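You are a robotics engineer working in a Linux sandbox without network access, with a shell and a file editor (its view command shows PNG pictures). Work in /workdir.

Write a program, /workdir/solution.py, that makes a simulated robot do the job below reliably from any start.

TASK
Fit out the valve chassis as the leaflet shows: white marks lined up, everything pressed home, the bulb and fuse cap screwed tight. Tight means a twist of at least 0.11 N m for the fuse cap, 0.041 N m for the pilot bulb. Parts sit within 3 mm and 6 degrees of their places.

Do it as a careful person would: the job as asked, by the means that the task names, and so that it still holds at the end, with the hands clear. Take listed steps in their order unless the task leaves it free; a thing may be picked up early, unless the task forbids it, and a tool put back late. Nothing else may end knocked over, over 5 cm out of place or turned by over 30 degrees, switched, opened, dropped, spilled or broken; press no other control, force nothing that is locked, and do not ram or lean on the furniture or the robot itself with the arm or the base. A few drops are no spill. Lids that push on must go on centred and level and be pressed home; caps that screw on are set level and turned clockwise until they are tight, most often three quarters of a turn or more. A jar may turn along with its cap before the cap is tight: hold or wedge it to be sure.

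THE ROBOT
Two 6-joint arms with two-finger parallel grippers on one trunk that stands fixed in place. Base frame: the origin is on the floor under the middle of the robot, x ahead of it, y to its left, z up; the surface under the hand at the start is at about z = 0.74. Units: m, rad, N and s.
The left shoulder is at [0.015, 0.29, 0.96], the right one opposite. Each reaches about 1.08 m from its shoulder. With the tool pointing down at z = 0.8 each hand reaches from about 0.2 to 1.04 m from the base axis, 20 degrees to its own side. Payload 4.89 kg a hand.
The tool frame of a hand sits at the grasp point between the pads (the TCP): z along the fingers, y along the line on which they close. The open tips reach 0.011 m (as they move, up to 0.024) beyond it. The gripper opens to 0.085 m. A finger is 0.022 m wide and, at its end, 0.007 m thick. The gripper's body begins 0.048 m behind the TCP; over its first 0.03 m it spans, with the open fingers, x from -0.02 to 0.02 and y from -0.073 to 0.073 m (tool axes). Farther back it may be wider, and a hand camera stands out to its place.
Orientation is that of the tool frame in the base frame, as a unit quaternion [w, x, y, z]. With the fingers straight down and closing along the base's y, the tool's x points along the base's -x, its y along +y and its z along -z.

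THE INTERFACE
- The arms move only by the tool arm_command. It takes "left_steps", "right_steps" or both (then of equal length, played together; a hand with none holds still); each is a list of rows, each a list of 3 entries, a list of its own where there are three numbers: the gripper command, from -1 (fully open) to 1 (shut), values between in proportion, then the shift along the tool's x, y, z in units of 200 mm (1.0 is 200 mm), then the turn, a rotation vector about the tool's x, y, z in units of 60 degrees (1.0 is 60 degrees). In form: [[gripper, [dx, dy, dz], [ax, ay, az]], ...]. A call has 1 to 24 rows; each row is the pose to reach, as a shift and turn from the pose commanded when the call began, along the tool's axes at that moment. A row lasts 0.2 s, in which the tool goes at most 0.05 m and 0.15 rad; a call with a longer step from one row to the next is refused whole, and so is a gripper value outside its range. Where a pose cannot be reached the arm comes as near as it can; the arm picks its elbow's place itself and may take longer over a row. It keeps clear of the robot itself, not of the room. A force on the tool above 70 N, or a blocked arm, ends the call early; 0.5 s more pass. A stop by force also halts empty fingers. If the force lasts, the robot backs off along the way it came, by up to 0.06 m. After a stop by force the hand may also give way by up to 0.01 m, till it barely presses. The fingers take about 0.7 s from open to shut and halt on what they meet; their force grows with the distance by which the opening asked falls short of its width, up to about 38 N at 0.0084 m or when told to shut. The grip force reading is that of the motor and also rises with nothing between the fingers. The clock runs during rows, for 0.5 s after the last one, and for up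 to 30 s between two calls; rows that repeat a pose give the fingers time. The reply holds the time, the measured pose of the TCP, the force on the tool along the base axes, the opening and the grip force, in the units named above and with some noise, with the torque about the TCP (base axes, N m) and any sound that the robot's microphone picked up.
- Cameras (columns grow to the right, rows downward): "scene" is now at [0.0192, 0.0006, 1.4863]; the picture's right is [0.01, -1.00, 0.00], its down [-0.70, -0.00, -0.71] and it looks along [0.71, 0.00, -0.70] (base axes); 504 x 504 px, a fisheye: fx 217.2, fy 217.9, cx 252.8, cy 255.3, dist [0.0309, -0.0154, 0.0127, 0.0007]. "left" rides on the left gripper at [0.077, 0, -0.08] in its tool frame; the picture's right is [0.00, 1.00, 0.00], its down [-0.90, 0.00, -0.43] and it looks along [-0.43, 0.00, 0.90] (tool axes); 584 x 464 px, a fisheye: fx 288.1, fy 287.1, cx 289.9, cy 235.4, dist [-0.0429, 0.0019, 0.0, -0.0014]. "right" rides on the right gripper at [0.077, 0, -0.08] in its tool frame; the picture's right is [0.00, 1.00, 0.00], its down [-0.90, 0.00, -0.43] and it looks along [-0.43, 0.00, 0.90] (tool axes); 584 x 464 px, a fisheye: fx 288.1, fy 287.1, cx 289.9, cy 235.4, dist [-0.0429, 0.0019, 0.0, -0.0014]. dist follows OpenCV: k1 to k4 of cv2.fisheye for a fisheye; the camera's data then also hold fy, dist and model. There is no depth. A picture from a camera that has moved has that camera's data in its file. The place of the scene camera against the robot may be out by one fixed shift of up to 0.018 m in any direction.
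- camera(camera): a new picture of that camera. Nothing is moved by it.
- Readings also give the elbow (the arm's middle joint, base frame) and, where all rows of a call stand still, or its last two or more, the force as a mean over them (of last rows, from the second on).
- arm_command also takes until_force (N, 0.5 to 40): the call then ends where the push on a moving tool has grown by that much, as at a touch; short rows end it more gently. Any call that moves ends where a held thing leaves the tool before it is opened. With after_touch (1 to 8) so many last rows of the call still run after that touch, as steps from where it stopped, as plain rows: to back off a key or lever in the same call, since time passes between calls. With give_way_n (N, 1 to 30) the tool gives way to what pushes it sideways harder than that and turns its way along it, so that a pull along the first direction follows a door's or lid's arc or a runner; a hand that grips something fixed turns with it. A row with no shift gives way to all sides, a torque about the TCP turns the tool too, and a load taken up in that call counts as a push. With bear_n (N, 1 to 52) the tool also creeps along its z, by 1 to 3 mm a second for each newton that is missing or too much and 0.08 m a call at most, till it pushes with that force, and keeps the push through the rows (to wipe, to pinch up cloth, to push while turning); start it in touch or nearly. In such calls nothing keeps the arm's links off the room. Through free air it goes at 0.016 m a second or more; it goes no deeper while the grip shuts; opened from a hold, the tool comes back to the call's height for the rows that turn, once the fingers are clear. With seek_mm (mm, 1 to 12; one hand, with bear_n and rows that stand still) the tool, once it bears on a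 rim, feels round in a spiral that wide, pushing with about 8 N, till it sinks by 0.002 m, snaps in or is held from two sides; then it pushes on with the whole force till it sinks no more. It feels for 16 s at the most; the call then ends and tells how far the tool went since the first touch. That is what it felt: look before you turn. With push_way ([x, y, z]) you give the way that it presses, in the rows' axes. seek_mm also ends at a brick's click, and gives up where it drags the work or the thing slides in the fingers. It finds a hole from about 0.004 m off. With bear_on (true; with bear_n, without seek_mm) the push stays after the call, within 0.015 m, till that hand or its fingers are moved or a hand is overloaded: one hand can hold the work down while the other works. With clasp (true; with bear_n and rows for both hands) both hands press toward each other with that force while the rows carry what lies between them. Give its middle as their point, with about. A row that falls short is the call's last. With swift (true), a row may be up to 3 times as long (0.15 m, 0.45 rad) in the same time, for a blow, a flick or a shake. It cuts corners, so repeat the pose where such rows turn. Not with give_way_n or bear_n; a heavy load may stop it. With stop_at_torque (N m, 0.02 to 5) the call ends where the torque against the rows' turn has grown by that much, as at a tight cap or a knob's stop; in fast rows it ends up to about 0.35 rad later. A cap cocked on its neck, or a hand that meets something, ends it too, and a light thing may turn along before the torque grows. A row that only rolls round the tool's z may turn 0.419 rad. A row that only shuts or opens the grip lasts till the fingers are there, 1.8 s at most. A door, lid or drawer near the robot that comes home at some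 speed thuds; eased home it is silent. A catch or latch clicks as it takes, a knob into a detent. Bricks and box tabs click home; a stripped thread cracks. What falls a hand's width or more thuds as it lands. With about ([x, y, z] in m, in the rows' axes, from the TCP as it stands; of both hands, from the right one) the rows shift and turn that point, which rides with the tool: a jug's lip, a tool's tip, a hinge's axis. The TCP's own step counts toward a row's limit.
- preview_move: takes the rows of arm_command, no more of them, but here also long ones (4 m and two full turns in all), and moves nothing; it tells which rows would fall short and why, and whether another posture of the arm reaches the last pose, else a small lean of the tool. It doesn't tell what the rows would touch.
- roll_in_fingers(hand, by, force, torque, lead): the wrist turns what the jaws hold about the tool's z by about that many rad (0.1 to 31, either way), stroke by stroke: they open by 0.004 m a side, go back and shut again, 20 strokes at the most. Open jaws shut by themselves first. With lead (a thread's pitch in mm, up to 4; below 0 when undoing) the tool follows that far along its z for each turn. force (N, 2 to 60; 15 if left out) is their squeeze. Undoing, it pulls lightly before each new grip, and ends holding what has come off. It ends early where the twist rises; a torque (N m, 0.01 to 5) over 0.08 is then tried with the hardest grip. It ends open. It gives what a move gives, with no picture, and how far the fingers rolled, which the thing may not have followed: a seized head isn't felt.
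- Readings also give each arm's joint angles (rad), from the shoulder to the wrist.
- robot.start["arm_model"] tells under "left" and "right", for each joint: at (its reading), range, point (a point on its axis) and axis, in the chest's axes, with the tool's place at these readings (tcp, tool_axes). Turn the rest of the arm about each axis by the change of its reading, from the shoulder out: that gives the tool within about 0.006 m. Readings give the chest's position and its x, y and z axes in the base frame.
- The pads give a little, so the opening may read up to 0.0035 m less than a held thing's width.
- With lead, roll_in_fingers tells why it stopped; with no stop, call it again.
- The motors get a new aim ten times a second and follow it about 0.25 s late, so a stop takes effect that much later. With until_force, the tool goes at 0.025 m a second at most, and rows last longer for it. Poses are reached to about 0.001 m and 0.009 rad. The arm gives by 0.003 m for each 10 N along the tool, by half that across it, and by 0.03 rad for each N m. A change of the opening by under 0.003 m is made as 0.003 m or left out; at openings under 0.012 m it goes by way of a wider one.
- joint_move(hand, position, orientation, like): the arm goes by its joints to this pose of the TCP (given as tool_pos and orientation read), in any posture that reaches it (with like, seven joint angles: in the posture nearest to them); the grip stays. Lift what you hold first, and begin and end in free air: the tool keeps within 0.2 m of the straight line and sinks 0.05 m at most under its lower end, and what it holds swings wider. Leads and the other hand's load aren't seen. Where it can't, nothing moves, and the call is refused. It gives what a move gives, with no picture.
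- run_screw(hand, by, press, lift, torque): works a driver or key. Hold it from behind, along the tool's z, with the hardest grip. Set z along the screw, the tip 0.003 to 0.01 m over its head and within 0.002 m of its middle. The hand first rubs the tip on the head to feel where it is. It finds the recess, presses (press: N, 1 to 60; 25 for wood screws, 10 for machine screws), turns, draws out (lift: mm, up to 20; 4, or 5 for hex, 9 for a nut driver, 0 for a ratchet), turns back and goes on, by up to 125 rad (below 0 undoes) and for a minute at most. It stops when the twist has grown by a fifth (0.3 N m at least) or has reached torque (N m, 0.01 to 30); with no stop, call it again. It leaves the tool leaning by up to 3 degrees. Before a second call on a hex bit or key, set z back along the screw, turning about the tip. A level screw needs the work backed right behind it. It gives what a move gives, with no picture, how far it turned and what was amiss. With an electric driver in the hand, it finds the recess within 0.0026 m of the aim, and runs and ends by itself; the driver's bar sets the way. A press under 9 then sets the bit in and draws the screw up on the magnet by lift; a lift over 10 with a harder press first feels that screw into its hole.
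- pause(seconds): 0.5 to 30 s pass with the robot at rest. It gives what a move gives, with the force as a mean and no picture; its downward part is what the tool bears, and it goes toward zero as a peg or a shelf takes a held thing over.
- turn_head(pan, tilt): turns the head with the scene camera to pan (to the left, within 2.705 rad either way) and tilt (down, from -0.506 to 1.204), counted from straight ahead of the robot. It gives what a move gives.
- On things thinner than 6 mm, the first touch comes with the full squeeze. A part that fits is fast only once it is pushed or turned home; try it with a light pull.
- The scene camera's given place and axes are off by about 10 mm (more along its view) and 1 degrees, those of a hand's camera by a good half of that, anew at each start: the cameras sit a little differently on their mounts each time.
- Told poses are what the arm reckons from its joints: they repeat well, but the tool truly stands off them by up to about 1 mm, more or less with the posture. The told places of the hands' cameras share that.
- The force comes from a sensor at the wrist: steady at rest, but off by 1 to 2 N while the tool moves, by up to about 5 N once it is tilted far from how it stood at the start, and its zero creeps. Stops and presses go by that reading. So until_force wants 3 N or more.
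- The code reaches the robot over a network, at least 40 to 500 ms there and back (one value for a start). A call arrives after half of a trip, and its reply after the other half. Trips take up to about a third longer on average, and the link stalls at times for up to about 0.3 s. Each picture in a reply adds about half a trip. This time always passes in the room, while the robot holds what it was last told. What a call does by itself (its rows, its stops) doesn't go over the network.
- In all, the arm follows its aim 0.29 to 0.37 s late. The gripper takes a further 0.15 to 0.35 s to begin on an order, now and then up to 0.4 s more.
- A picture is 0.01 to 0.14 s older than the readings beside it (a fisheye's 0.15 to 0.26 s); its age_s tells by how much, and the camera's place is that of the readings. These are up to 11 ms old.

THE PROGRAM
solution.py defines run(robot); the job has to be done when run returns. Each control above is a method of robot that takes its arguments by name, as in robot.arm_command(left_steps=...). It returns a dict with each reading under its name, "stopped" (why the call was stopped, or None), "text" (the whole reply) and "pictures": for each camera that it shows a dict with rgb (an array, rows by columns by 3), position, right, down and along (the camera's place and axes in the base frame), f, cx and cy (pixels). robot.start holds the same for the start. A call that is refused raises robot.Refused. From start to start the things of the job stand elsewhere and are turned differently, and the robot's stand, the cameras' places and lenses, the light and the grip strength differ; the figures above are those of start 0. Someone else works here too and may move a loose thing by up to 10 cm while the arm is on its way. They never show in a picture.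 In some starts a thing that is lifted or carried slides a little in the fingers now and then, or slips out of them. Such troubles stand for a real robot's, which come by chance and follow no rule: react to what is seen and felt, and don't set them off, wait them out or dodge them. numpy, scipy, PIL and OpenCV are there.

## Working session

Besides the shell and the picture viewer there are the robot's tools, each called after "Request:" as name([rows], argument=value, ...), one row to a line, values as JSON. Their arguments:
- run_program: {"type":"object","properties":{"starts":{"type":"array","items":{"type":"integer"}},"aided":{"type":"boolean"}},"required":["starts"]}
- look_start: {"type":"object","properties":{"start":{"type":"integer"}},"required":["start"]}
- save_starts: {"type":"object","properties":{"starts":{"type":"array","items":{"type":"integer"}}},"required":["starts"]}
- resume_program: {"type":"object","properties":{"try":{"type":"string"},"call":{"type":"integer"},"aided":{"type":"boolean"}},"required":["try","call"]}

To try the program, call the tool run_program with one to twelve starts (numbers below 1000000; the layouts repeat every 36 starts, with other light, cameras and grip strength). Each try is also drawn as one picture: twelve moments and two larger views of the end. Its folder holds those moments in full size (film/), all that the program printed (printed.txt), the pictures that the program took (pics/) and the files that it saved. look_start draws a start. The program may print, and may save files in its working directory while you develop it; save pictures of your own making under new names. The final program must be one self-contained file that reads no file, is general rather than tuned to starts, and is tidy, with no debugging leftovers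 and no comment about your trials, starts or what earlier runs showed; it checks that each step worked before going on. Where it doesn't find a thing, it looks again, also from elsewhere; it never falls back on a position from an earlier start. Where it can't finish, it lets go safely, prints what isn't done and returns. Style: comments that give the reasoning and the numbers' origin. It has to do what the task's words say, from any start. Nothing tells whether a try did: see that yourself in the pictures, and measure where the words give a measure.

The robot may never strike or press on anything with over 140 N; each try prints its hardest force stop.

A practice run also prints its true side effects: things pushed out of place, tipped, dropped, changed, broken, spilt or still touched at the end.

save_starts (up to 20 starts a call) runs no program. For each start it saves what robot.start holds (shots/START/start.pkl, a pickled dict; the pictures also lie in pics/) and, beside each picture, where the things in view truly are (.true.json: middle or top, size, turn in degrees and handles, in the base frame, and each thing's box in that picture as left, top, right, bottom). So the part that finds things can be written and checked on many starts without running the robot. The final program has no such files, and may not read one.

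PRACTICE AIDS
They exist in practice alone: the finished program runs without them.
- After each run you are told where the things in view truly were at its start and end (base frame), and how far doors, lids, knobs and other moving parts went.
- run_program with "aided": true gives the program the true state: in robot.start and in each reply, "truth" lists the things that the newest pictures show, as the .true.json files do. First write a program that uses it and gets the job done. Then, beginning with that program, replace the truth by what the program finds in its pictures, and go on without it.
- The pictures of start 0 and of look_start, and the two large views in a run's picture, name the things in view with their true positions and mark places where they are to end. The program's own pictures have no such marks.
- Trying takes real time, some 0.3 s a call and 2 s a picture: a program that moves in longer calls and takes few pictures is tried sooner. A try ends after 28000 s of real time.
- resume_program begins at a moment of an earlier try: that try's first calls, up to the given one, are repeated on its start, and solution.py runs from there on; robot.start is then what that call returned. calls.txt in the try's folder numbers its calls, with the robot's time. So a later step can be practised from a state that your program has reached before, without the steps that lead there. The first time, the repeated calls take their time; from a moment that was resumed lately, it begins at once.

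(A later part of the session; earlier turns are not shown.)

```bash
cd /workdir && cat src/60_moving.py src/70_grasps.py
```

```text
# ---------------------------------------------------------------- moving

class Trouble(Exception):
    """A step didn't work; the text says what was seen or felt."""


class Arm:
    """An arm at each of a stack of tool poses, as points and balls, to test its gaps."""

    def __init__(self, name, tools, opening, load=None, fine=True):
        self.tools, self.shapes = tools, [(gripper(opening), np.eye(4))] + ([load] if load else [])
        points = np.vstack([place(T, shape.hull if fine else shape.skin[0][:250]) for shape, T in self.shapes])
        self.points = place(tools, points)
        # Only the finger tips are known to a millimetre; farther back the hand gets up to 3 mm more.
        self.padding = np.clip((-points[:, 2] - 10 * MM) / 10, 0, 3 * MM)
        q = inverse(name, tools)
        self.reached = room_in_joints(q) > -0.05
        links = forward(name, np.nan_to_num(q, nan=1.0))[1]
        self.balls = np.concatenate([np.linspace(a, b, n, axis=1) for (a, b, _), n in zip(links, BALLS)], 1)
        self.radii = np.repeat([radius for _, _, radius in links], BALLS)

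    def gaps(self, things, within=0.02):
        """The gap to each thing (first axis) at each pose."""
        gaps = np.full((len(things) + 1, len(self.tools)), within)
        for points, radii in ((self.points, self.padding), (self.balls, self.radii)):
            low, high = points.min((0, 1)), points.max((0, 1))
            for row, thing in zip(gaps, things):
                size = norm(thing.shape.highs.max(0) - thing.shape.lows.min(0)) / 2
                if norm(np.clip(thing.middle, low, high) - thing.middle) < size + within + radii.max():
                    row[:] = np.minimum(row, (thing.gap(points, within + radii.max()) - radii).min(1))
        return np.where(self.reached, gaps, -1.0)

    def gap_to(self, other, within=0.02):
        """The gap to the other arm at each pair of poses."""
        gap = (norm(self.balls[:, :, None] - other.balls[:, None]) - self.radii[:, None] - other.radii).min((1, 2))
        for a, b in ((self, other), (other, self)):
            for shape, T in a.shapes:
                frame = inv(a.tools @ T)
                gap = np.minimum(gap, shape.gap(place(frame, b.points), within).min(1))
                gap = np.minimum(gap, (shape.gap(place(frame, b.balls), within + b.radii.max()) - b.radii).min(1))
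        return gap


BALLS = (6, 3, 8, 3, 3, 4)  # along each link
ROW_SHIFT, ROW_TURN = 0.046, 0.138  # a row may go 0.05 m and 0.15 rad
GUARD = 6  # N: well over the 2 N by which the force reading wanders in a move
TRAVEL_GAP = 0.018


def first_good(order, test, most=300, batch=12):
    """The first index of that order that passes the test, which takes them by batches."""
    for start in range(0, min(len(order), most), batch):
        good = test(order[start:start + batch])
        if good.any():
            return order[start + good.argmax()]
    return None


def ranked(costs):
    return np.argsort(costs)[:np.isfinite(costs).sum()]


class Hand:
    def __init__(self, name, start):
        self.name, self.offset = name, np.zeros(3)  # offset: from this arm's reckoning to the common frame
        self.read(start)
        self.aim, self.asked = self.tool, FULL_OPENING
        told = start["pictures"][name]
        self.mount = inv(self.tool) @ pose(told["position"], axes(told["along"], np.array(told["right"])))
        self.part, self.grip = None, None  # what it holds, and that thing's pose in the tool's frame
        self.way_out = None  # while it is in among things: the pose in free air that it came from
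        self.rest = pose([0.48, 0.5 * SIDE[name], 1.02], axes(-Z, -X))

    def read(self, reply):
        w, *xyz = reply[self.name + "_orientation"]
        self.tool = pose(reply[self.name + "_tool_pos"] + self.offset, Rotation.from_quat([*xyz, w]).as_matrix())
        self.opening = reply[self.name + "_width"]
        self.force, self.torque = (np.array(reply[f"{self.name}_wrist_{k}"]) for k in ("force", "torque"))

    def at(self, tools, fine=False):
        """This arm as it is now, but at these tool poses."""
        if self.part:
            return Arm(self.name, tools, self.opening, (self.part.shape, self.grip), fine)
        return Arm(self.name, tools, max(self.opening, self.asked), None, fine)

    def body(self):
        """The hand and the arm as things that may hide others."""
        links = forward(self.name, np.nan_to_num(inverse(self.name, self.tool), nan=1.0))[1]
        return [Thing("hand", gripper(self.opening), self.tool)] + [
            Thing("link", Shape(rod("robot", (-15, norm(b - a) / MM + 15), radius / MM)),
                  pose(a, axes(b - a, np.array([0.3, 0.5, 0.8])))) for a, b, radius in links]

    def strain(self, tools):
        """What it costs to go to these poses: a little for the way, more near the joints' limits."""
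        q = inverse(self.name, tools)
        room = room_in_joints(q)
        way = np.abs(q - np.nan_to_num(inverse(self.name, self.aim))) @ [1, 1, 1, 1, 1, 0.5]
        return np.where(room > 0, 0.04 * way + np.maximum(1 - room / 0.2, 0) ** 2 / 2, np.inf)


class Mover:
    """Moves both arms among the things that it knows of."""

    def __init__(self, robot):
        self.robot, self.reply = robot, robot.start
        self.halt = None  # why the last move was stopped
        self.snapped = False  # whether a snap has been heard since this was last cleared
        self.hands = [Hand(name, robot.start) for name in SIDE]
        self.things = [ENDLESS_BENCH]
        self.doubtful = []  # places where things may no longer be as they were seen

    def other(self, hand):
        return self.hands[hand is self.hands[0]]

    def note(self, reply):
        self.reply, self.snapped = reply, self.snapped or "snap" in reply["text"]
        for hand in self.hands:
            hand.read(reply)

    def play(self, paths, hold=0, **options):
        """Take each hand through its poses, one a row, and hold the last. False if the call was stopped."""
        paths = {hand: np.concatenate([path] + [path[-1:]] * hold) for hand, path in paths.items()}
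        while len(next(iter(paths.values()))):
            rows = {hand: inv(hand.aim) @ path[:24] for hand, path in paths.items()}
            # A rotation vector jumps at half a turn, so a call ends before that.
            count = min(int(np.cumprod(norm(turn_of(r)) < 2.6).sum()) for r in rows.values())
            steps = {hand.name + "_steps": [[1 - 2 * hand.asked / FULL_OPENING, (T[:3, 3] / 0.2).round(6).tolist(),
                                             (turn_of(T) / (60 * DEG)).round(6).tolist()] for T in r[:count]]
                     for hand, r in rows.items()}
            self.note(self.robot.arm_command(**steps, **options))
            # Rows count from the commanded pose. Where the robot has changed that by itself, or has
            # had time to settle on it, the measured pose stands for it.
            self.halt = self.reply["stopped"] or ("out of reach" in self.reply["text"] and "a pose was out of reach")
            settled = hold >= 2 and all(len(path) == count for path in paths.values())
            for hand, path in paths.items():
                hand.aim = hand.tool if self.halt or "bear_n" in options or settled else path[count - 1]
            self.notice_losses()
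            if self.halt:
                return False
            paths = {hand: path[count:] for hand, path in paths.items()}
        return True

    def notice_losses(self):
        """Jaws that are told to shut do so once the part has left them; it takes them a moment."""
        for hand in self.hands:
            if hand.part and self.halt and "force" not in self.halt:
                self.note(self.robot.pause(seconds=1.5))
            if hand.part and hand.opening < 1.5 * MM:
                name, hand.part = hand.part.name, None
                self.doubtful.append(place(hand.tool, hand.grip[None, :3, 3])[0])
                raise Trouble(f"the {name} left the {hand.name} hand")

    def glide(self, hand, goal, step=ROW_SHIFT, turn_step=ROW_TURN, **options):
        """Go straight to a pose."""
        way = inv(hand.aim) @ goal
        count = int(max(norm(way[:3, 3]) / step, norm(turn_of(way)) / turn_step)) + 1
        return self.play({hand: between(hand.aim, goal, np.arange(1, count + 1) / count)}, **options)

    def stay(self, hand, rows=2, **options):
        return self.play({hand: hand.aim[None]}, hold=rows, **options)

    def set_jaws(self, hand, opening):
        hand.asked = float(np.clip(opening, 0, FULL_OPENING))
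        self.stay(hand, 0)

    def leg(self, a, b, least):
        """Tool poses of both arms between two postures (2 x 6 joint angles), at most a row apart."""
        shares = np.linspace(0, 1, 41)
        for _ in range(2):
            tools = [forward(h.name, q0 + np.outer(shares, q1 - q0))[0] for h, q0, q1 in zip(self.hands, a, b)]
            ways = np.array([inv(T[:-1]) @ T[1:] for T in tools])
            rows = np.maximum(norm(ways[..., :3, 3]) / ROW_SHIFT, norm(turn_of(ways)) / ROW_TURN).max(0)
            done = np.concatenate([[0], np.cumsum(rows + 1e-9)])
            shares = np.interp(np.linspace(0, done[-1], int(done[-1] * least) + 2), done, shares)
        return tools

    def clearance(self, tools):
        left, right = (hand.at(T) for hand, T in zip(self.hands, tools))
        return np.min([*left.gaps(self.things), *right.gaps(self.things), left.gap_to(right)], 0)

    def route(self, start, end):
        """Postures from start to end with a clear way from each to the next, or None."""
        def tools_at(q):
            return [forward(hand.name, angles[None])[0] for hand, angles in zip(self.hands, q)]

        def clear(a, b):
            gaps = self.clearance(self.leg(a, b, 1.5))
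            # An end that lies nearer to something may keep that gap for the first few rows.
            ramp = 3 * MM * np.maximum(np.arange(len(gaps)) - 2, 0) - 1.5 * MM
            wanted = [ramp + (max(gap, 3 * MM) if q is start or q is end else 1.0)
                      for q, gap in ((a, gaps[0]), (b, gaps[-1]))]
            return np.all((gaps >= np.minimum(np.minimum(wanted[0], wanted[1][::-1]), TRAVEL_GAP))[int(a is start):])

        def changed(q, change):
            new = np.array([inverse(h.name, change(h, T[0])) for h, T in zip(self.hands, tools_at(q))])
            return np.where(room_in_joints(new)[:, None] > 0, new, q)

        def stops():
            """First the obvious ones: one arm after the other, higher up, drawn back, at rest. Then any near a way."""
            rest = np.array([inverse(hand.name, hand.rest) for hand in self.hands])
            yield from np.array([[start[0], end[1]], [end[0], start[1]]])
            for shift in np.array([[0, 0, 0.07], [-0.03, 0.06, 0.1], [-0.1, 0.1, 0.15]]):
                for q in ((start + end) / 2, start, end):
                    yield changed(q, lambda hand, T: pose(shift * [1, SIDE[hand.name], 1]) @ T)
                    yield changed(q, lambda hand, T: backed(T, shift[2]))
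            yield rest
            for tree in ways * 150:
                base = tree[RANDOM.integers(len(tree))][-1]
                q = base + RANDOM.random((2, 1)) ** 3 * (rest - base) + RANDOM.normal(0, 0.1, (2, 6))
                yield np.clip(q, JOINT_LOW, JOINT_HIGH)

        if clear(start, end):
            return [start, end]
        # Two trees of clear ways grow from the ends until a stop joins them.
        ways = ([[start]], [[end]])
        for stop in stops():
            if self.clearance(tools_at(stop))[0] < TRAVEL_GAP:
                continue
            for tree in ways:
                near = tree[:1] + sorted(tree[1:], key=lambda way: norm((way[-1] - stop).ravel()))[:2]
                tree += itertools.islice((way + [stop] for way in near if clear(way[-1], stop)), 1)
            out, back = (tree[-1] for tree in ways)
            if out[-1] is back[-1]:
                return out + back[-2::-1]
        return None

    def travel(self, goals, hold=2):
        """Through free air to these tool poses; a hand without a goal goes to its resting place."""
        goals = [goals.get(hand, hand.rest) for hand in self.hands]
        start = np.array([inverse(hand.name, hand.aim) for hand in self.hands])
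        end = np.array([inverse(hand.name, T) for hand, T in zip(self.hands, goals)])
        postures = self.route(start, end) if np.isfinite([start, end]).all() else None
        if postures is None:
            raise Trouble("no clear way for the arms")
        # Each leg begins with the end of the one before: a row of rest, so that no corner is cut.
        paths = np.concatenate([self.leg(a, b, 1) for a, b in zip(postures, postures[1:])], 1)[:, 1:]
        if not self.play(dict(zip(self.hands, paths)), hold):
            raise Trouble("stopped on the way: " + self.halt)

    def look(self, hand):
        picture = self.robot.camera(camera=hand.name)["pictures"][hand.name]
        return self.view_of(hand, picture)

    def view_of(self, hand, picture):
        other = self.other(hand)
        return View(picture, hand.name, hand.tool, hand.mount, hand.body()[:1] + other.body(), other.tool)

    def vantage(self, hand, point, distance, side=Z, shun=(), things=None):
        """A tool pose whose camera sees the point, from near that side and not from the shunned places."""
        slant, heading, roll, farther = grid(np.arange(5, 60, 15) * DEG, *[np.arange(12) * 30 * DEG] * 2, [1, 1.3, 1.7])
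        away = level(heading) * np.sin(slant)[:, None] + np.outer(np.cos(slant), Z)
        eyes = point + away * distance * farther[:, None]
        # The fingers fill the picture's lower part, so the point is put 15 degrees above its middle.
        tools = pose(eyes, axes(-away, level(roll))) @ spin(X, -15 * DEG) @ inv(hand.mount)
        costs = hand.strain(tools) + angle_between(away, side) + 2 * np.log(farther)
        for eye in shun:
            costs += 4 * np.maximum(0.6 - angle_between(away, eye - point), 0)
        things = self.things if things is None else things

        def good(batch):
            return (hand.at(tools[batch]).gaps(self.things).min(0) > 0.015) & [
                unhidden(eye, point[None], things, [])[0] for eye in eyes[batch]]

        best = first_good(ranked(costs), good)
        return (np.inf, None) if best is None else (costs[best], tools[best])


# ---------------------------------------------------------------- grasps
# A grasp is the tool's pose in the part's frame.

PAD_HALF_WIDTH, PAD_LENGTH = 0.011, 0.0375


@lru_cache(maxsize=None)
def profile(name):
    """Places along the part, a millimetre apart, and its half width at each."""
    stations = np.arange(0.5 * MM, length_of(name), MM)
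    radii = np.zeros(len(stations))
    for solid in SHAPES[name].solids:
        z = stations - solid.T[2, 3]
        radii = np.maximum(radii, (np.abs(z) <= solid.half[2]) * (solid.radius(z) if solid.radii else solid.half[0]))
    return stations, radii


def endwise(grasps):
    """Whether the jaws close along the part's axis, not across it. That serves only to get it away from a wall."""
    return np.abs(grasps[..., 2, 1]) > 0.9


def pinch(name, grasps, tips=None):
    """For each grasp: the width between the pads, and the length of the line along which they hold.

    tips: how far the finger tips stand beyond the grasps' origins, if not as at the part's usual width."""
    stations, radii = profile(name)
    p = place(inv(grasps), np.outer(stations, Z))
    depth = (tip_reach(2 * np.median(radii)) if tips is None else tips) - p[..., 2]
    beyond = np.stack([np.abs(p[..., 0]) - PAD_HALF_WIDTH, np.maximum(-depth, depth - PAD_LENGTH)], -1)
    # A slice whose middle is beyond the pads may still meet them farther out, where it is thinner.
    out = (np.maximum(beyond - MM, 0) / (np.abs(grasps[..., None, 2, 2::-2]) + 0.01)).max(-1)
    radius = np.sqrt(np.maximum(radii ** 2 - out ** 2, 0)).max(-1)
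    # The pads give by over a millimetre, so they also hold what is that much thinner. Pins are no handle.
    holding = (beyond.max(-1) < -MM) & (radii > radius[..., None] - 1.3 * MM) & (stations > KINDS[name].pins * MM)
    return np.where(endwise(grasps), length_of(name), 2 * radius), holding.sum(-1) * MM


def askew(name, grasps):
    """How much wider the square coil is between jaws that stand askew to its faces, which are 24 mm wide."""
    return (name == "coil") * 0.024 * (np.abs(grasps[..., :2, 1]).sum(-1) - 1)


def shakiness(name, grasps):
    """What a grasp costs for holding the part over less than the wanted length."""
    held = pinch(name, grasps)[1] / (KINDS[name].hold * MM)
    return np.where(held > 0.35, 2.5 * np.maximum(1 - held, 0) ** 2, np.inf)


def lean_of(grasps):
    return angle_between(grasps[..., :3, 2], -Z)


class Grasps:
    """The usable grasps of one kind of part, all from its +x side; turning them about its axis gives the rest."""

    def __init__(self, name):
        kind, length = KINDS[name], length_of(name)
        short = length < 0.04
        # The pads may overhang a short part's end, to leave the more of it to the other hand.
        stations = np.arange(-5 * MM, length + 6 * MM, 2 * MM) if short else np.arange(2 * MM, length, 5 * MM)
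        bites = np.unique(np.round(np.array([2, 4.5, 7, 10, 14, 19]).clip(0, profile(name)[1].max() / MM + 8))) * MM
        across = [0, np.pi], [0]
        sides = grid(np.arange(30, 151, 15) * DEG, stations, bites, *across)
        # Along the axis, and nearly so, the depth alone matters: from the top, and from the foot.
        depths = np.array(kind.depths) * MM
        tops = grid(np.array([0, 10, 20, 30, 40]) * DEG, length - depths + 3 * MM, [3 * MM], *across)
        if name == "bulb":
            # Two hands can hardly share its glass. The pads' corner, 4.8 mm past its axis and 18 mm from its foot,
            # takes it from the bench at a slant with which it can go straight to its holder.
            lean, twist, aside = grid(np.array([35, 45, 55]) * DEG, *across)
            bite = (4.8 * MM - PAD_HALF_WIDTH * np.cos(lean)) / np.sin(lean)
            station = 18 * MM + bite * np.cos(lean) - PAD_HALF_WIDTH * np.sin(lean)
            tops = np.hstack([tops, [lean, station, bite, twist, aside]])
        feet = grid(np.array([180, 165]) * DEG, depths + kind.pins * MM - 3 * MM, [3 * MM], *across)
        ends = grid([np.pi / 2], [length / 2] if short else [], bites[:2], [np.pi / 2, -np.pi / 2],
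                    np.arange(-9, 10, 3) * MM)
        lean, station, bite, twist, aside = np.concatenate([tops, feet, sides, ends], 1)
        z = -np.outer(np.sin(lean), X) - np.outer(np.cos(lean), Z)
        at_tips = pose(np.outer(station, Z) + z * bite[:, None] + np.outer(aside, Y), axes(z, np.cross(Y, z)))
        at_tips = at_tips @ spin(Z, twist)
        width = pinch(name, at_tips, 0.0)[0]
        tools = at_tips @ pose(np.outer(-tip_reach(width), Z))
        # Where the hand is: the stretch of the axis that it keeps the other hand from, and whether the part fits in.
        palm, (low, high) = np.zeros(len(tools)), np.zeros((2, len(tools)))
        for w in np.unique(np.round(width / (2 * MM))):
            rows = np.round(width / (2 * MM)) == w
            points = place(tools[rows], gripper(2 * w * MM + 4 * MM).hull)
            palm[rows] = SHAPES[name].gap(points, 0.01).min(1)
            near = norm(points[..., :2]) < w * MM + 0.016
            low[rows], high[rows] = np.where(near, points[..., 2], 1).min(1), np.where(near, points[..., 2], -1).max(1)
        # Off its middle, a part's weight twists it in the jaws; a shallow bite or a thin end lets it squirt out.
        final = np.arange(len(tools)) < len(tops[0])
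        shallow = np.interp(bite, [2 * MM, 4 * MM, 9 * MM], [1.6, 0.33, 0]) * (np.sin(lean) > 0.7) * ~final
        cost = (shakiness(name, tools) + 5 * np.abs(station - length / 2) * np.sin(lean) + 50 * np.abs(aside)
                + shallow + 0.5 * (width < 1.5 * profile(name)[1].max()))
        keep = np.isfinite(cost) & (palm > 0)
        self.tools, self.width, self.cost, self.low, self.high = (a[keep] for a in (tools, width, cost, low, high))
        self.final = final[keep]  # the grasps with which it can be put in
        self.rolls = np.arange(0, 360, 90 if name == "coil" else 15) * DEG

    def all_round(self, rows=True, rolls=None):
        """These rows at every roll: the grasps, and the row of each."""
        row, roll = grid(np.flatnonzero(np.broadcast_to(rows, len(self.tools))), self.rolls if rolls is None else rolls)
        return spin(Z, roll) @ self.tools[row], row


grasps_of = lru_cache(maxsize=None)(Grasps)
```

```bash
cd /workdir && cat src/75_surveying.py src/30_things.py src/20_robot_model.py
```

```text
# ---------------------------------------------------------------- keeping track of the bench

class Surveyor(Mover):
    """Finds the bench and what is on it, and keeps that knowledge fresh."""

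    def __init__(self, robot):
        super().__init__(robot)
        self.chassis, self.ground = None, None
        self.loose, self.fitted = [], []  # parts that lie about, and those on the chassis; all are in things as well
        self.wanted = Counter(name for name, _ in JOB)  # how many of each kind aren't fitted yet

    def forget(self, part):
        self.loose.remove(part)
        self.things.remove(part)

    def on_chassis(self, points):
        return self.ground.under(points) > BENCH_TOP + (DECK - 5) * MM

    def get_bearings(self):
        """Find the bench, the chassis and the leaflet from well in front of where things stand."""
        views = [self.view_of(hand, self.robot.start["pictures"][hand.name]) for hand in self.hands]
        for x, y, z in ((0.52, 0.17, 1.05), (0.55, 0.35, 1.12), (0.6, 0.17, 1.15)):
            self.travel({h: pose([x, y * SIDE[h.name], z], axes(X / 5 - Z, -X)) for h in self.hands})
            views += [self.look(hand) for hand in self.hands]
            bench = find_bench(views)
            if bench is None:
                continue
            things = [bench]
            for name in ("chassis", "leaflet"):
                things.append(find_furniture([Sight(v, things) for v in views], Ground(things), name))
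                if things[-1] is None:
                    break
            else:
                self.chassis, things[2].shape, self.things = things[1], LEAFLET_STAND, things
                return views
        raise Trouble("the chassis and the leaflet aren't both to be seen")

    def rolled_views(self, hand):
        """Views of the chassis for finding a camera's mount.

        Four differ by a roll of the wrist alone, which shows where the camera is from the tool's
        axis. Two more, over the chassis's ends, tell a turned camera from a turned chassis."""
        centre = self.chassis.T[:3, 3] + Z * (SOCKET_TOP + 5) * MM
        slant, heading, distance = grid(np.arange(0, 41, 10) * DEG, np.arange(12) * 30 * DEG, [0.125, 0.16])
        away = level(heading) * np.sin(slant)[:, None] + np.outer(np.cos(slant), Z)
        q = inverse(hand.name, pose(centre + away * distance[:, None], axes(-away, -X)))
        q = np.repeat(q[:, None], 4, 1)
        q[..., 5] = np.array([-135, -45, 45, 135]) * DEG
        tools = forward(hand.name, np.nan_to_num(q, nan=3.0))[0]
        best = first_good(ranked(hand.strain(tools).mean(1) + slant + distance), lambda batch: np.array(
            [hand.at(T).gaps(self.things, 0.04).min() > 0.035 for T in tools[batch]]), batch=1)
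        if best is None:
            raise Trouble(f"the {hand.name} hand can't get over the chassis")
        self.travel({hand: tools[best, 0]})
        views = [self.look(hand)]
        for tool in tools[best, 1:]:
            self.roll_to(hand, tool)
            views.append(self.look(hand))
        for end in (-0.12, 0.12):
            views += self.look_at({hand: centre + end * self.chassis.T[:3, 0] + Z * 0.01}, 0.2)
        return views

    def roll_to(self, hand, tool):
        """Rows that only roll may be three times as long as others."""
        angle = turn_of(inv(hand.aim) @ tool)[2]
        count = int(abs(angle) / 0.35) + 1
        if not self.play({hand: hand.aim @ spin(Z, angle * np.arange(1, count + 1) / count)}, hold=2):
            raise Trouble("stopped in a roll: " + self.halt)

    def look_at(self, points, distance, **wishes):
        """A view of each hand's point; both at once where the arms leave each other room."""
        goals = {hand: self.vantage(hand, point, distance, **wishes)[1] for hand, point in points.items()}
        goals = {hand: T for hand, T in goals.items() if T is not None}
        together = len(goals) == 2 and self.clearance([goals[h][None] for h in self.hands])[0] > 0.012
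        views = []
        for group in [goals] if together else [{hand: T} for hand, T in goals.items()]:
            self.travel(group)
            views += [self.look(hand) for hand in group]
        return views

    def calibrate_cameras(self, earlier):
        """Find each camera's true mount, and bring both arms to one frame: that of the chassis they both see."""
        seen, views = {}, list(earlier)
        for hand in self.hands:
            for _ in range(3):
                own = self.rolled_views(hand)
                mount, seen[hand], support = calibrate(own, self.chassis)
                if support.mean() > 0.68:
                    break
                self.chassis.T = self.chassis_in(own).T
            else:
                raise Trouble(f"the {hand.name} camera's pictures don't fit the chassis")
            hand.mount, self.chassis.T, views = mount, seen[hand], views + own
        self.chassis.T = between(*seen.values(), [0.5])[0]
        self.chassis.T[2, 3] = BENCH_TOP
        for hand in self.hands:
            hand.offset = self.chassis.T[:3, 3] - seen[hand][:3, 3]
            hand.aim = pose(hand.offset) @ hand.aim
            for view in views:
                if view.hand == hand.name:
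                    view.camera = pose(hand.offset) @ view.tool @ hand.mount
        return views

    def chassis_in(self, views):
        things = [t for t in self.things if t.name in ("bench", "leaflet")]
        chassis = find_furniture([Sight(v, things) for v in views], Ground(things), "chassis")
        if chassis is None:
            raise Trouble("the chassis isn't to be seen")
        return chassis

    def check_chassis(self):
        """See whether the chassis still stands where it did; if not, find it anew, with all that is on it."""
        hand = next(hand for hand in self.hands if not hand.part)
        views = []
        for end in (-0.1, 0.1):
            views += self.look_at({hand: place(self.chassis.T, np.array([[end, -0.03, 0.05]]))[0]}, 0.3, things=[])
        T, support = fitted_upright(views, self.chassis, self.things)
        if support < 0.45:
            found = self.chassis_in(views)
            carried = [Thing(t.name, t.shape, found.T @ inv(self.chassis.T) @ t.T) for t in self.fitted]
            T, support = fitted_upright(views, found, carried)
        if support < 0.45:
            raise Trouble("the chassis can't be made out")
        move = T @ inv(self.chassis.T)
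        if norm(T[:3, 3] - self.chassis.T[:3, 3]) > 2 * MM or norm(turn_of(move)) > 0.7 * DEG:
            for thing in [self.chassis] + self.fitted:
                thing.T = move @ thing.T
            self.ground = Ground(self.things)

    def sweep(self, shift=(0, 0)):
        """Views from above of all the bench within reach of the chassis: they overlap by about half."""
        centre = self.chassis.T[:3, 3] + [*shift, 0.01]
        views = []
        for x, y in ((-0.15, 0.17), (-0.13, 0.4), (0.03, 0.42), (0.17, 0.4), (0.17, 0.22), (0.02, 0.22), (0.15, 0.06)):
            views += self.look_at({h: centre + [x, y * SIDE[h.name], 0] for h in self.hands}, 0.25)
        return views

    def survey(self):
        views = self.calibrate_cameras(self.get_bearings())
        close = self.sweep()
        self.things[0] = find_bench(views[:4] + close) or self.things[0]
        sights = [Sight(v, self.things) for v in close + views[-12::2]]
        for name in ("rack", "board"):
            thing = find_furniture(sights, Ground(self.things[:2]), name)
            if thing:
                thing.T = fitted_upright([s.view for s in sights if norm(s.eye - thing.middle) < 0.33], thing,
                                         self.things)[0]
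                self.things.append(thing)
                for sight in sights:
                    sight.add(thing, 0.5 * MM)
        self.ground = Ground(self.things)
        self.find_missing(sights)

    def find_missing(self, sights, near=None):
        held = [hand.part for hand in self.hands if hand.part]
        missing = self.wanted - Counter(part.name for part in self.loose + held)
        for name in CLUES:
            if missing[name]:
                found = find_parts(sights, self.ground, name, missing[name], near)
                self.loose += found
                self.things += found

    def refresh(self, views, point, radius=0.11):
        """Check the loose parts near the point against fresh views; look there for those that are missing."""
        near = [part for part in self.loose if norm(part.middle - point) < radius]
        near.sort(key=lambda part: -part.middle[2])  # the tall ones may hide the low ones
        sights = [Sight(v, [t for t in self.things if t not in near]) for v in views]
        for part in near:
            # A part that these views hardly show is left as it was; so is a leaning one that is still there.
            find = weighed(sights, part.name, part.T)
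            if find.pixels > 0.12 * part.shape.skin[3] * (290 / 0.2) ** 2:
                if lies_plainly(part.name, self.ground, part.T):
                    find = weighed(sights, part.name, adjusted(sights, self.ground, part.name, part.T, 0.5, 600, True))
                if find.worth < 0.5:
                    self.forget(part)
                    continue
                part.T = find.T
            for sight in sights:
                sight.add(part, 1.5 * MM)
        self.find_missing(sights, (point, radius + 0.1))

    def look_over(self, point):
        """Look at a place on the bench from two sides, and take in what lies there now."""
        point, views = np.append(point[:2], self.ground.under(point) + 0.02), []
        hand = self.hands[int(point[1] < 0)]
        hand = self.other(hand) if hand.part else hand
        for _ in range(2):
            views += self.look_at({hand: point}, 0.24, shun=[v.camera[:3, 3] for v in views], things=[])
        if views:
            self.refresh(views, point, 0.17)

    def search(self):
        """Go over the whole bench again, from other places than before, and find all loose parts anew."""
        views = self.sweep(RANDOM.uniform(-0.06, 0.06, 2))
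        for part in list(self.loose):
            self.forget(part)
        self.find_missing([Sight(v, self.things) for v in views])


# ---------------------------------------------------------------- the things of the job
# Sizes in mm, measured in close pictures. A part's frame has its origin at the end that goes
# in first, z along the part and -y toward its white mark.

BENCH_TOP = 0.74
DECK, SOCKET_TOP = 40, 54.5


def plug(colour, radius, top):
    return [rod("pins", (2, 14), 9.3, rims=(False, False)), rod(colour, (0, 14), 3.9, rims=(True, False)),
            rod(colour, (14, top), radius)]


def rounded(colour, half, radius, zs):
    """A square prism with rounded upright edges."""
    flat = half - radius
    return [box(colour, (-x, x), (-y, y), zs)._replace(rims=(False, False)) for x, y in ((half, flat), (flat, half))] + [
        rod(colour, zs, radius, at, rims=(False, False)) for at in itertools.product((-flat, flat), repeat=2)]


SHAPES = {
    "rectifier": Shape(*plug("red", 16, 30), *lathe("glass", (30, 14), (47, 16.8), (64, 19.5), (72, 18), (84, 13)),
                       *lathe("mirror", (84, 13), (96, 12), (103, 5))),
    "capacitor": Shape(*plug("black", 15.5, 26), rod("blue", (26, 83), 16), rod("mirror", (83, 84), 14)),
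    "output valve": Shape(*plug("black", 16, 30), rod("glass", (30, 86), 14.5),
                          *lathe("mirror", (86, 14.5), (92.5, 10.5), (95, 3))),
    "small valve": Shape(*plug("yellow", 14.5, 30), rod("glass", (30, 67), 13),
                         *lathe("mirror", (67, 13), (73.5, 9.5), (76, 3))),
    "coil": Shape(*plug("black", 14, 20), *rounded("copper", 16, 4, (20, 76)),
                  *[box("label", (-x, x), (-y, y), (40, 58)) for x, y in ((12, 16.1), (16.1, 12))]),
    "can": Shape(rod("dark", (0, 0.3), 18), rod("silver", (0.3, 80.7), 19), rod("mirror", (80.7, 81), 18),
                 rod("dark", (81, 81.1), 5.5, rims=(False, True))),
    "bulb": Shape(rod("brass", (0, 9), 4), *lathe("opal", (9, 6), (23.5, 6), (27, 4.3))),
    "fuse": Shape(rod("silver", (0, 6.5), 3.1), rod("steel", (6.5, 25.5), 3.1), rod("silver", (25.5, 32), 3.1)),
    "hood": Shape(rod("maroon", (0, 0.3), 8.5), rod("lacquer", (0.3, 3), 10.5), rod("lacquer", (3, 34), 10)),
    "fuse cap": Shape(rod("black", (0, 21), 10)),
    "small knob": Shape(rod("dark", (0, 0.2), 3.2), rod("brown", (0.2, 17.8), 12.5), rod("brass", (17.8, 18), 7.3)),
    "tuning knob": Shape(rod("dark", (0, 0.2), 3.2), rod("ivory", (0.2, 17.8), 16.7), rod("brass", (17.8, 18), 9.8)),
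}

# Places on the chassis: x to the right and y to the back of one who reads its labels.
PLAIN_SOCKETS = [(-62, 66), (0, 66), (62, 66), (124, 66), (-62, 0), (62, 0)]
SKIRTED_SOCKETS = [(-124, 0), (0, 0), (124, 0)]
FUSE_HOLDER, LAMP_HOLDER, SHAFTS = (-128, -66), (-68, -66), [(0, -66), (62, -66), (124, -66)]


def chassis_solids():
    yield box("side", (-166, 166), (-98, 98), (0, DECK - 0.5))
    yield box("deck", (-166, 166), (-98, 98), (DECK - 0.5, DECK))
    for x, y in PLAIN_SOCKETS + SKIRTED_SOCKETS:
        if (x, y) in SKIRTED_SOCKETS:
            yield rod("deck", (DECK, SOCKET_TOP - 2), 17, (x, y))
        yield rod("socket", (SOCKET_TOP - 2 if (x, y) in SKIRTED_SOCKETS else DECK, SOCKET_TOP), 17, (x, y))
        yield rod("black", (SOCKET_TOP, SOCKET_TOP + 0.1), 4.3, (x, y), rims=(False, True))
        yield box("paper", (x - 1.75, x + 1.75), (y - 16.9, y - 9.9), (SOCKET_TOP, SOCKET_TOP + 0.3))
    yield box("black", (-156, -92), (50, 75), (DECK, 94.5))
    yield box("yellow", (-143, -104), (37, 88), (48, 86))
    yield rod("black", (DECK, 61), 7, FUSE_HOLDER)
    yield rod("black", (DECK, 43), 11, LAMP_HOLDER)
    yield rod("steel", (43, 55.5), 8.2, LAMP_HOLDER)
    for at in SHAFTS:
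        yield rod("brass", (DECK, 42), 7, at)
        yield rod("steel", (42, 55.5), 2.7, at)


SHAPES["chassis"] = Shape(*chassis_solids())
SHAPES["rack"] = Shape(box("wood", (-93, 93), (-93, 93), (0, 20)),
                       *[rod("hole", (20, 20.1), 10.5, at, rims=(False, True))
                         for at in itertools.product((-62, 0, 62), repeat=2)])
SHAPES["board"] = Shape(box("wood", (-93, 93), (-93, 93), (0, 16)))
FUSE_WELL = np.array([-66, 61.5, 4]) * MM  # the floor of the board's well for the fuse
# An A3 sheet that leans back by 19 degrees on a like sheet; x points away from the reader. It is
# found by its face. After that its pixels are ignored, and it is given a wide berth.
SHAPES["leaflet"] = Shape(box("paper", (0, 1), (-210, 210), (0, 297), spin(Y, 19 * DEG)))
LEAFLET_STAND = Shape(*[box("room", (-8, 8), (-220, 220), (0, 307), pose(X * x * MM, turn(Y * lean * DEG)))
                        for x, lean in ((0, 19), (194, -19))], box("room", (10, 190), (-220, 220), (0, 20)))


def length_of(name):
    return max(s.T[2, 3] + s.half[2] for s in SHAPES[name].solids)


class Kind(NamedTuple):
    """How a part is held and where it ends, in mm; heights are those of its foot over the bench."""
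    depths: tuple  # how far down from its top the finger tips go, to put it in
    hold: float  # the length over which the pads should hold it
    rim: float  # height at which it meets its seat if it is off the middle
    inside: float  # below this height it has found its way in
    home: float
    funnel: float = 0  # depth of the chamfer that leads it in
    over: float = 0  # height of the part that it goes over
    pins: float = 0  # length of its pins; parts with pins are keyed and marked
    hole: tuple = ()  # where only a hole tells its ends apart: a radius within it, and two round it
    snaps: bool = True
    torque: float = 0  # N m at which a screwed part is tight
    lean: float = 22  # degrees; a grasp that leans so far from its axis is as bad as one more hand-over


# A plug's spigot goes 3.5 mm into the socket before its key decides; it is in once it is 5 mm down.
PLUG = dict(rim=SOCKET_TOP, inside=SOCKET_TOP - 5, home=41, pins=14)
KNOB = Kind((11, 8, 6.5), 9, rim=55.5, inside=50, home=44, funnel=3.5, hole=(1.5, 4.5, 6))
KINDS = {
    "rectifier": Kind((48, 44), 12, **PLUG),
    "capacitor": Kind((24, 17), 18, **PLUG),
    "output valve": Kind((30, 23), 18, **PLUG),
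    "small valve": Kind((27, 21), 16, **PLUG),
    "coil": Kind((22, 15), 18, **PLUG),
    "can": Kind((22, 15), 18, rim=SOCKET_TOP, inside=48, home=DECK, over=117, hole=(4, 10, 15)),
    "bulb": Kind((14, 11, 8), 8, rim=55.5, inside=53.3, home=47.3, snaps=False, torque=0.041, lean=45),
    "fuse": Kind((9, 7), 8, rim=61, inside=46, home=DECK, funnel=3, snaps=False),
    "hood": Kind((18, 12, 9), 12, rim=55.5, inside=51, home=44.7, over=74.5, hole=(4, 8, 10)),
    "fuse cap": Kind((12, 9, 7), 9, rim=61, inside=58.8, home=53.5, over=72, hole=(4, 7.5, 9), snaps=False,
                     torque=0.11, lean=7.5),
    "small knob": KNOB,
    "tuning knob": KNOB,
}

# The leaflet's steps, in its order.
JOB = [("rectifier", (-62, 66)), ("capacitor", (0, 66)), ("output valve", (62, 66)), ("output valve", (124, 66)),
       *[("small valve", at) for at in SKIRTED_SOCKETS], ("coil", (-62, 0)), ("coil", (62, 0)),
       *[("can", at) for at in SKIRTED_SOCKETS], ("bulb", LAMP_HOLDER), ("fuse", FUSE_HOLDER),
       ("hood", LAMP_HOLDER), ("fuse cap", FUSE_HOLDER),
       ("small knob", SHAFTS[0]), ("small knob", SHAFTS[1]), ("tuning knob", SHAFTS[2])]


# ---------------------------------------------------------------- the robot's body
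# Link lengths and joint ranges are those of robot.start["arm_model"]; the ranges are narrowed
# so that the elbow and the wrist stay clear of their stretched (singular) postures, and the
# camera of its own forearm.

SIDE = {"left": 1, "right": -1}
OTHER = {"left": "right", "right": "left"}
UPPER_ARM, FOREARM, WRIST_OFFSET, WRIST, HAND = 0.425, 0.392, 0.134, 0.100, 0.242
JOINT_LOW = np.array([-1.5, -1.0, 0.30, 0.3, 0.25, -2.93])
JOINT_HIGH = np.array([1.3, 1.75, 2.65, 4.5, 2.38, 2.93])
FULL_OPENING = 0.085


def shoulder(hand):
    return np.array([0.06, 0.42 * SIDE[hand], 0.96])


def forward(hand, q):
    """Tool pose at the joint angles q, and the ends of the arm's links as (a, b, radius)."""
    s = SIDE[hand]
    swing, lift, elbow, pitch, yaw, roll = np.moveaxis(q, -1, 0)[..., None]
    out = level(-s * swing[..., 0])
    inward = -s * np.cross(Z, out)
    slope = lift + elbow - pitch
    ahead, down = out * np.cos(slope) - Z * np.sin(slope), -Z * np.cos(slope) - out * np.sin(slope)
    knee = shoulder(hand) + UPPER_ARM * (np.sin(lift) * out + np.cos(lift) * Z)
    cuff = knee + FOREARM * (np.sin(lift + elbow) * out + np.cos(lift + elbow) * Z)
    bend = cuff + WRIST_OFFSET * inward
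    wrist = bend + WRIST * ahead
    z = down * np.sin(yaw) + inward * np.cos(yaw)
    x = -ahead * np.cos(roll) + s * np.cross(z, ahead) * np.sin(roll)
    # The robot's own guard keeps the other wrist well off the upper arm and the elbow, so these get 25 mm more.
    links = [(shoulder(hand) + 0.138 * inward, knee + 0.138 * inward, 0.085),
             (knee - 0.02 * inward, knee + 0.16 * inward, 0.09), (knee, cuff, 0.048),
             (cuff - 0.02 * inward, bend, 0.048), (bend - 0.02 * ahead, wrist, 0.048),
             (wrist - 0.02 * z, wrist + 0.085 * z, 0.046)]
    return pose(wrist + HAND * z, axes(z, x)), links


def inverse(hand, T):
    """Joint angles, elbow up, for the tool poses T; NaN where the arm can't take them."""
    s, z = SIDE[hand], T[..., :3, 2]
    wrist = T[..., :3, 3] - HAND * z - shoulder(hand)
    with np.errstate(invalid="ignore", divide="ignore"):
        heading = np.arctan2(wrist[..., 1], wrist[..., 0]) + s * np.arcsin(WRIST_OFFSET / norm(wrist[..., :2]))
        out = level(heading)
        yaw = np.arccos(np.clip(np.sum(z * -s * np.cross(Z, out), -1), -1, 1))
        slope = np.arctan2(-np.sum(z * out, -1), -z[..., 2])
        ahead = out * np.cos(slope)[..., None] - Z * np.sin(slope)[..., None]
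        r, h = np.sum((wrist - WRIST * ahead) * out, -1), (wrist - WRIST * ahead)[..., 2]
        elbow = np.arccos((r * r + h * h - UPPER_ARM ** 2 - FOREARM ** 2) / (2 * UPPER_ARM * FOREARM))
        lift = np.arctan2(r, h) - np.arctan2(FOREARM * np.sin(elbow), UPPER_ARM + FOREARM * np.cos(elbow))
        x = T[..., :3, 0]
        roll = s * np.arctan2(np.sum(np.cross(ahead, x) * z, -1), -np.sum(ahead * x, -1))
        return np.stack([-s * heading, lift, elbow, lift + elbow - slope, yaw, roll], -1)


def room_in_joints(q):
    """How far the joint nearest to a limit is from it; negative beyond it or out of reach."""
    return np.nan_to_num(np.minimum(q - JOINT_LOW, JOINT_HIGH - q).min(-1), nan=-1.0)


def tip_reach(opening):
    """How far the finger tips stand beyond the TCP: they swing on 57.5 mm links (11 to 24 mm)."""
    return np.sqrt(0.0575 ** 2 - (0.037 - (FULL_OPENING - opening) / 2) ** 2) - 0.033


@lru_cache(maxsize=None)
def hand_shape(opening_mm):
    """The gripper in its tool frame, from the task's figures and from side views of it."""
    y, tip = opening_mm / 2, tip_reach(opening_mm * MM) / MM
    swing = np.arcsin((y - 5.5) / 57.5)
    crank = np.array([30.6 + 31.5 * np.cos(0.57 - swing), -83.5 + 31.5 * np.sin(0.57 - swing)])
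    solids = [box("robot", (-19, 19), (-38, 38), (-100, -75)), box("robot", (-19, 19), (-18, 18), (-75, -56)),
              rod("robot", (-160, -96), 39), box("robot", (-52, -26), (-16, 16), (-116, -80)),
              bar((35, 0, -117), (72, 0, -100), 6, 8), bar((89, 0, -107), (77, 0, -80), 15, 15)]
    for s in (-1, 1):
        solids += [box("robot", (-11, 11), sorted((s * y, s * (y + 7))), (tip - 38, tip)),
                   box("robot", (-7.5, 7.5), sorted((s * (y + 7), s * (y + 13))), (tip - 46, tip - 6.5)),
                   bar((0, s * (y + 2), tip - 42), (0, s * (y + 31), tip - 53), 13.5, 6),
                   bar((0, s * 13, -78), (0, s * (y + 7), tip - 42), 19.5, 6),
                   bar((0, s * (y + 25), tip - 49), (0, s * crank[0], crank[1] - 4), 13.5, 6.5),
                   bar((0, s * 30, -84), (0, s * crank[0], crank[1]), 13.5, 7)]
    return Shape(*solids)


def gripper(opening):
    return hand_shape(int(round(np.clip(opening, 0, FULL_OPENING) / MM)))
```

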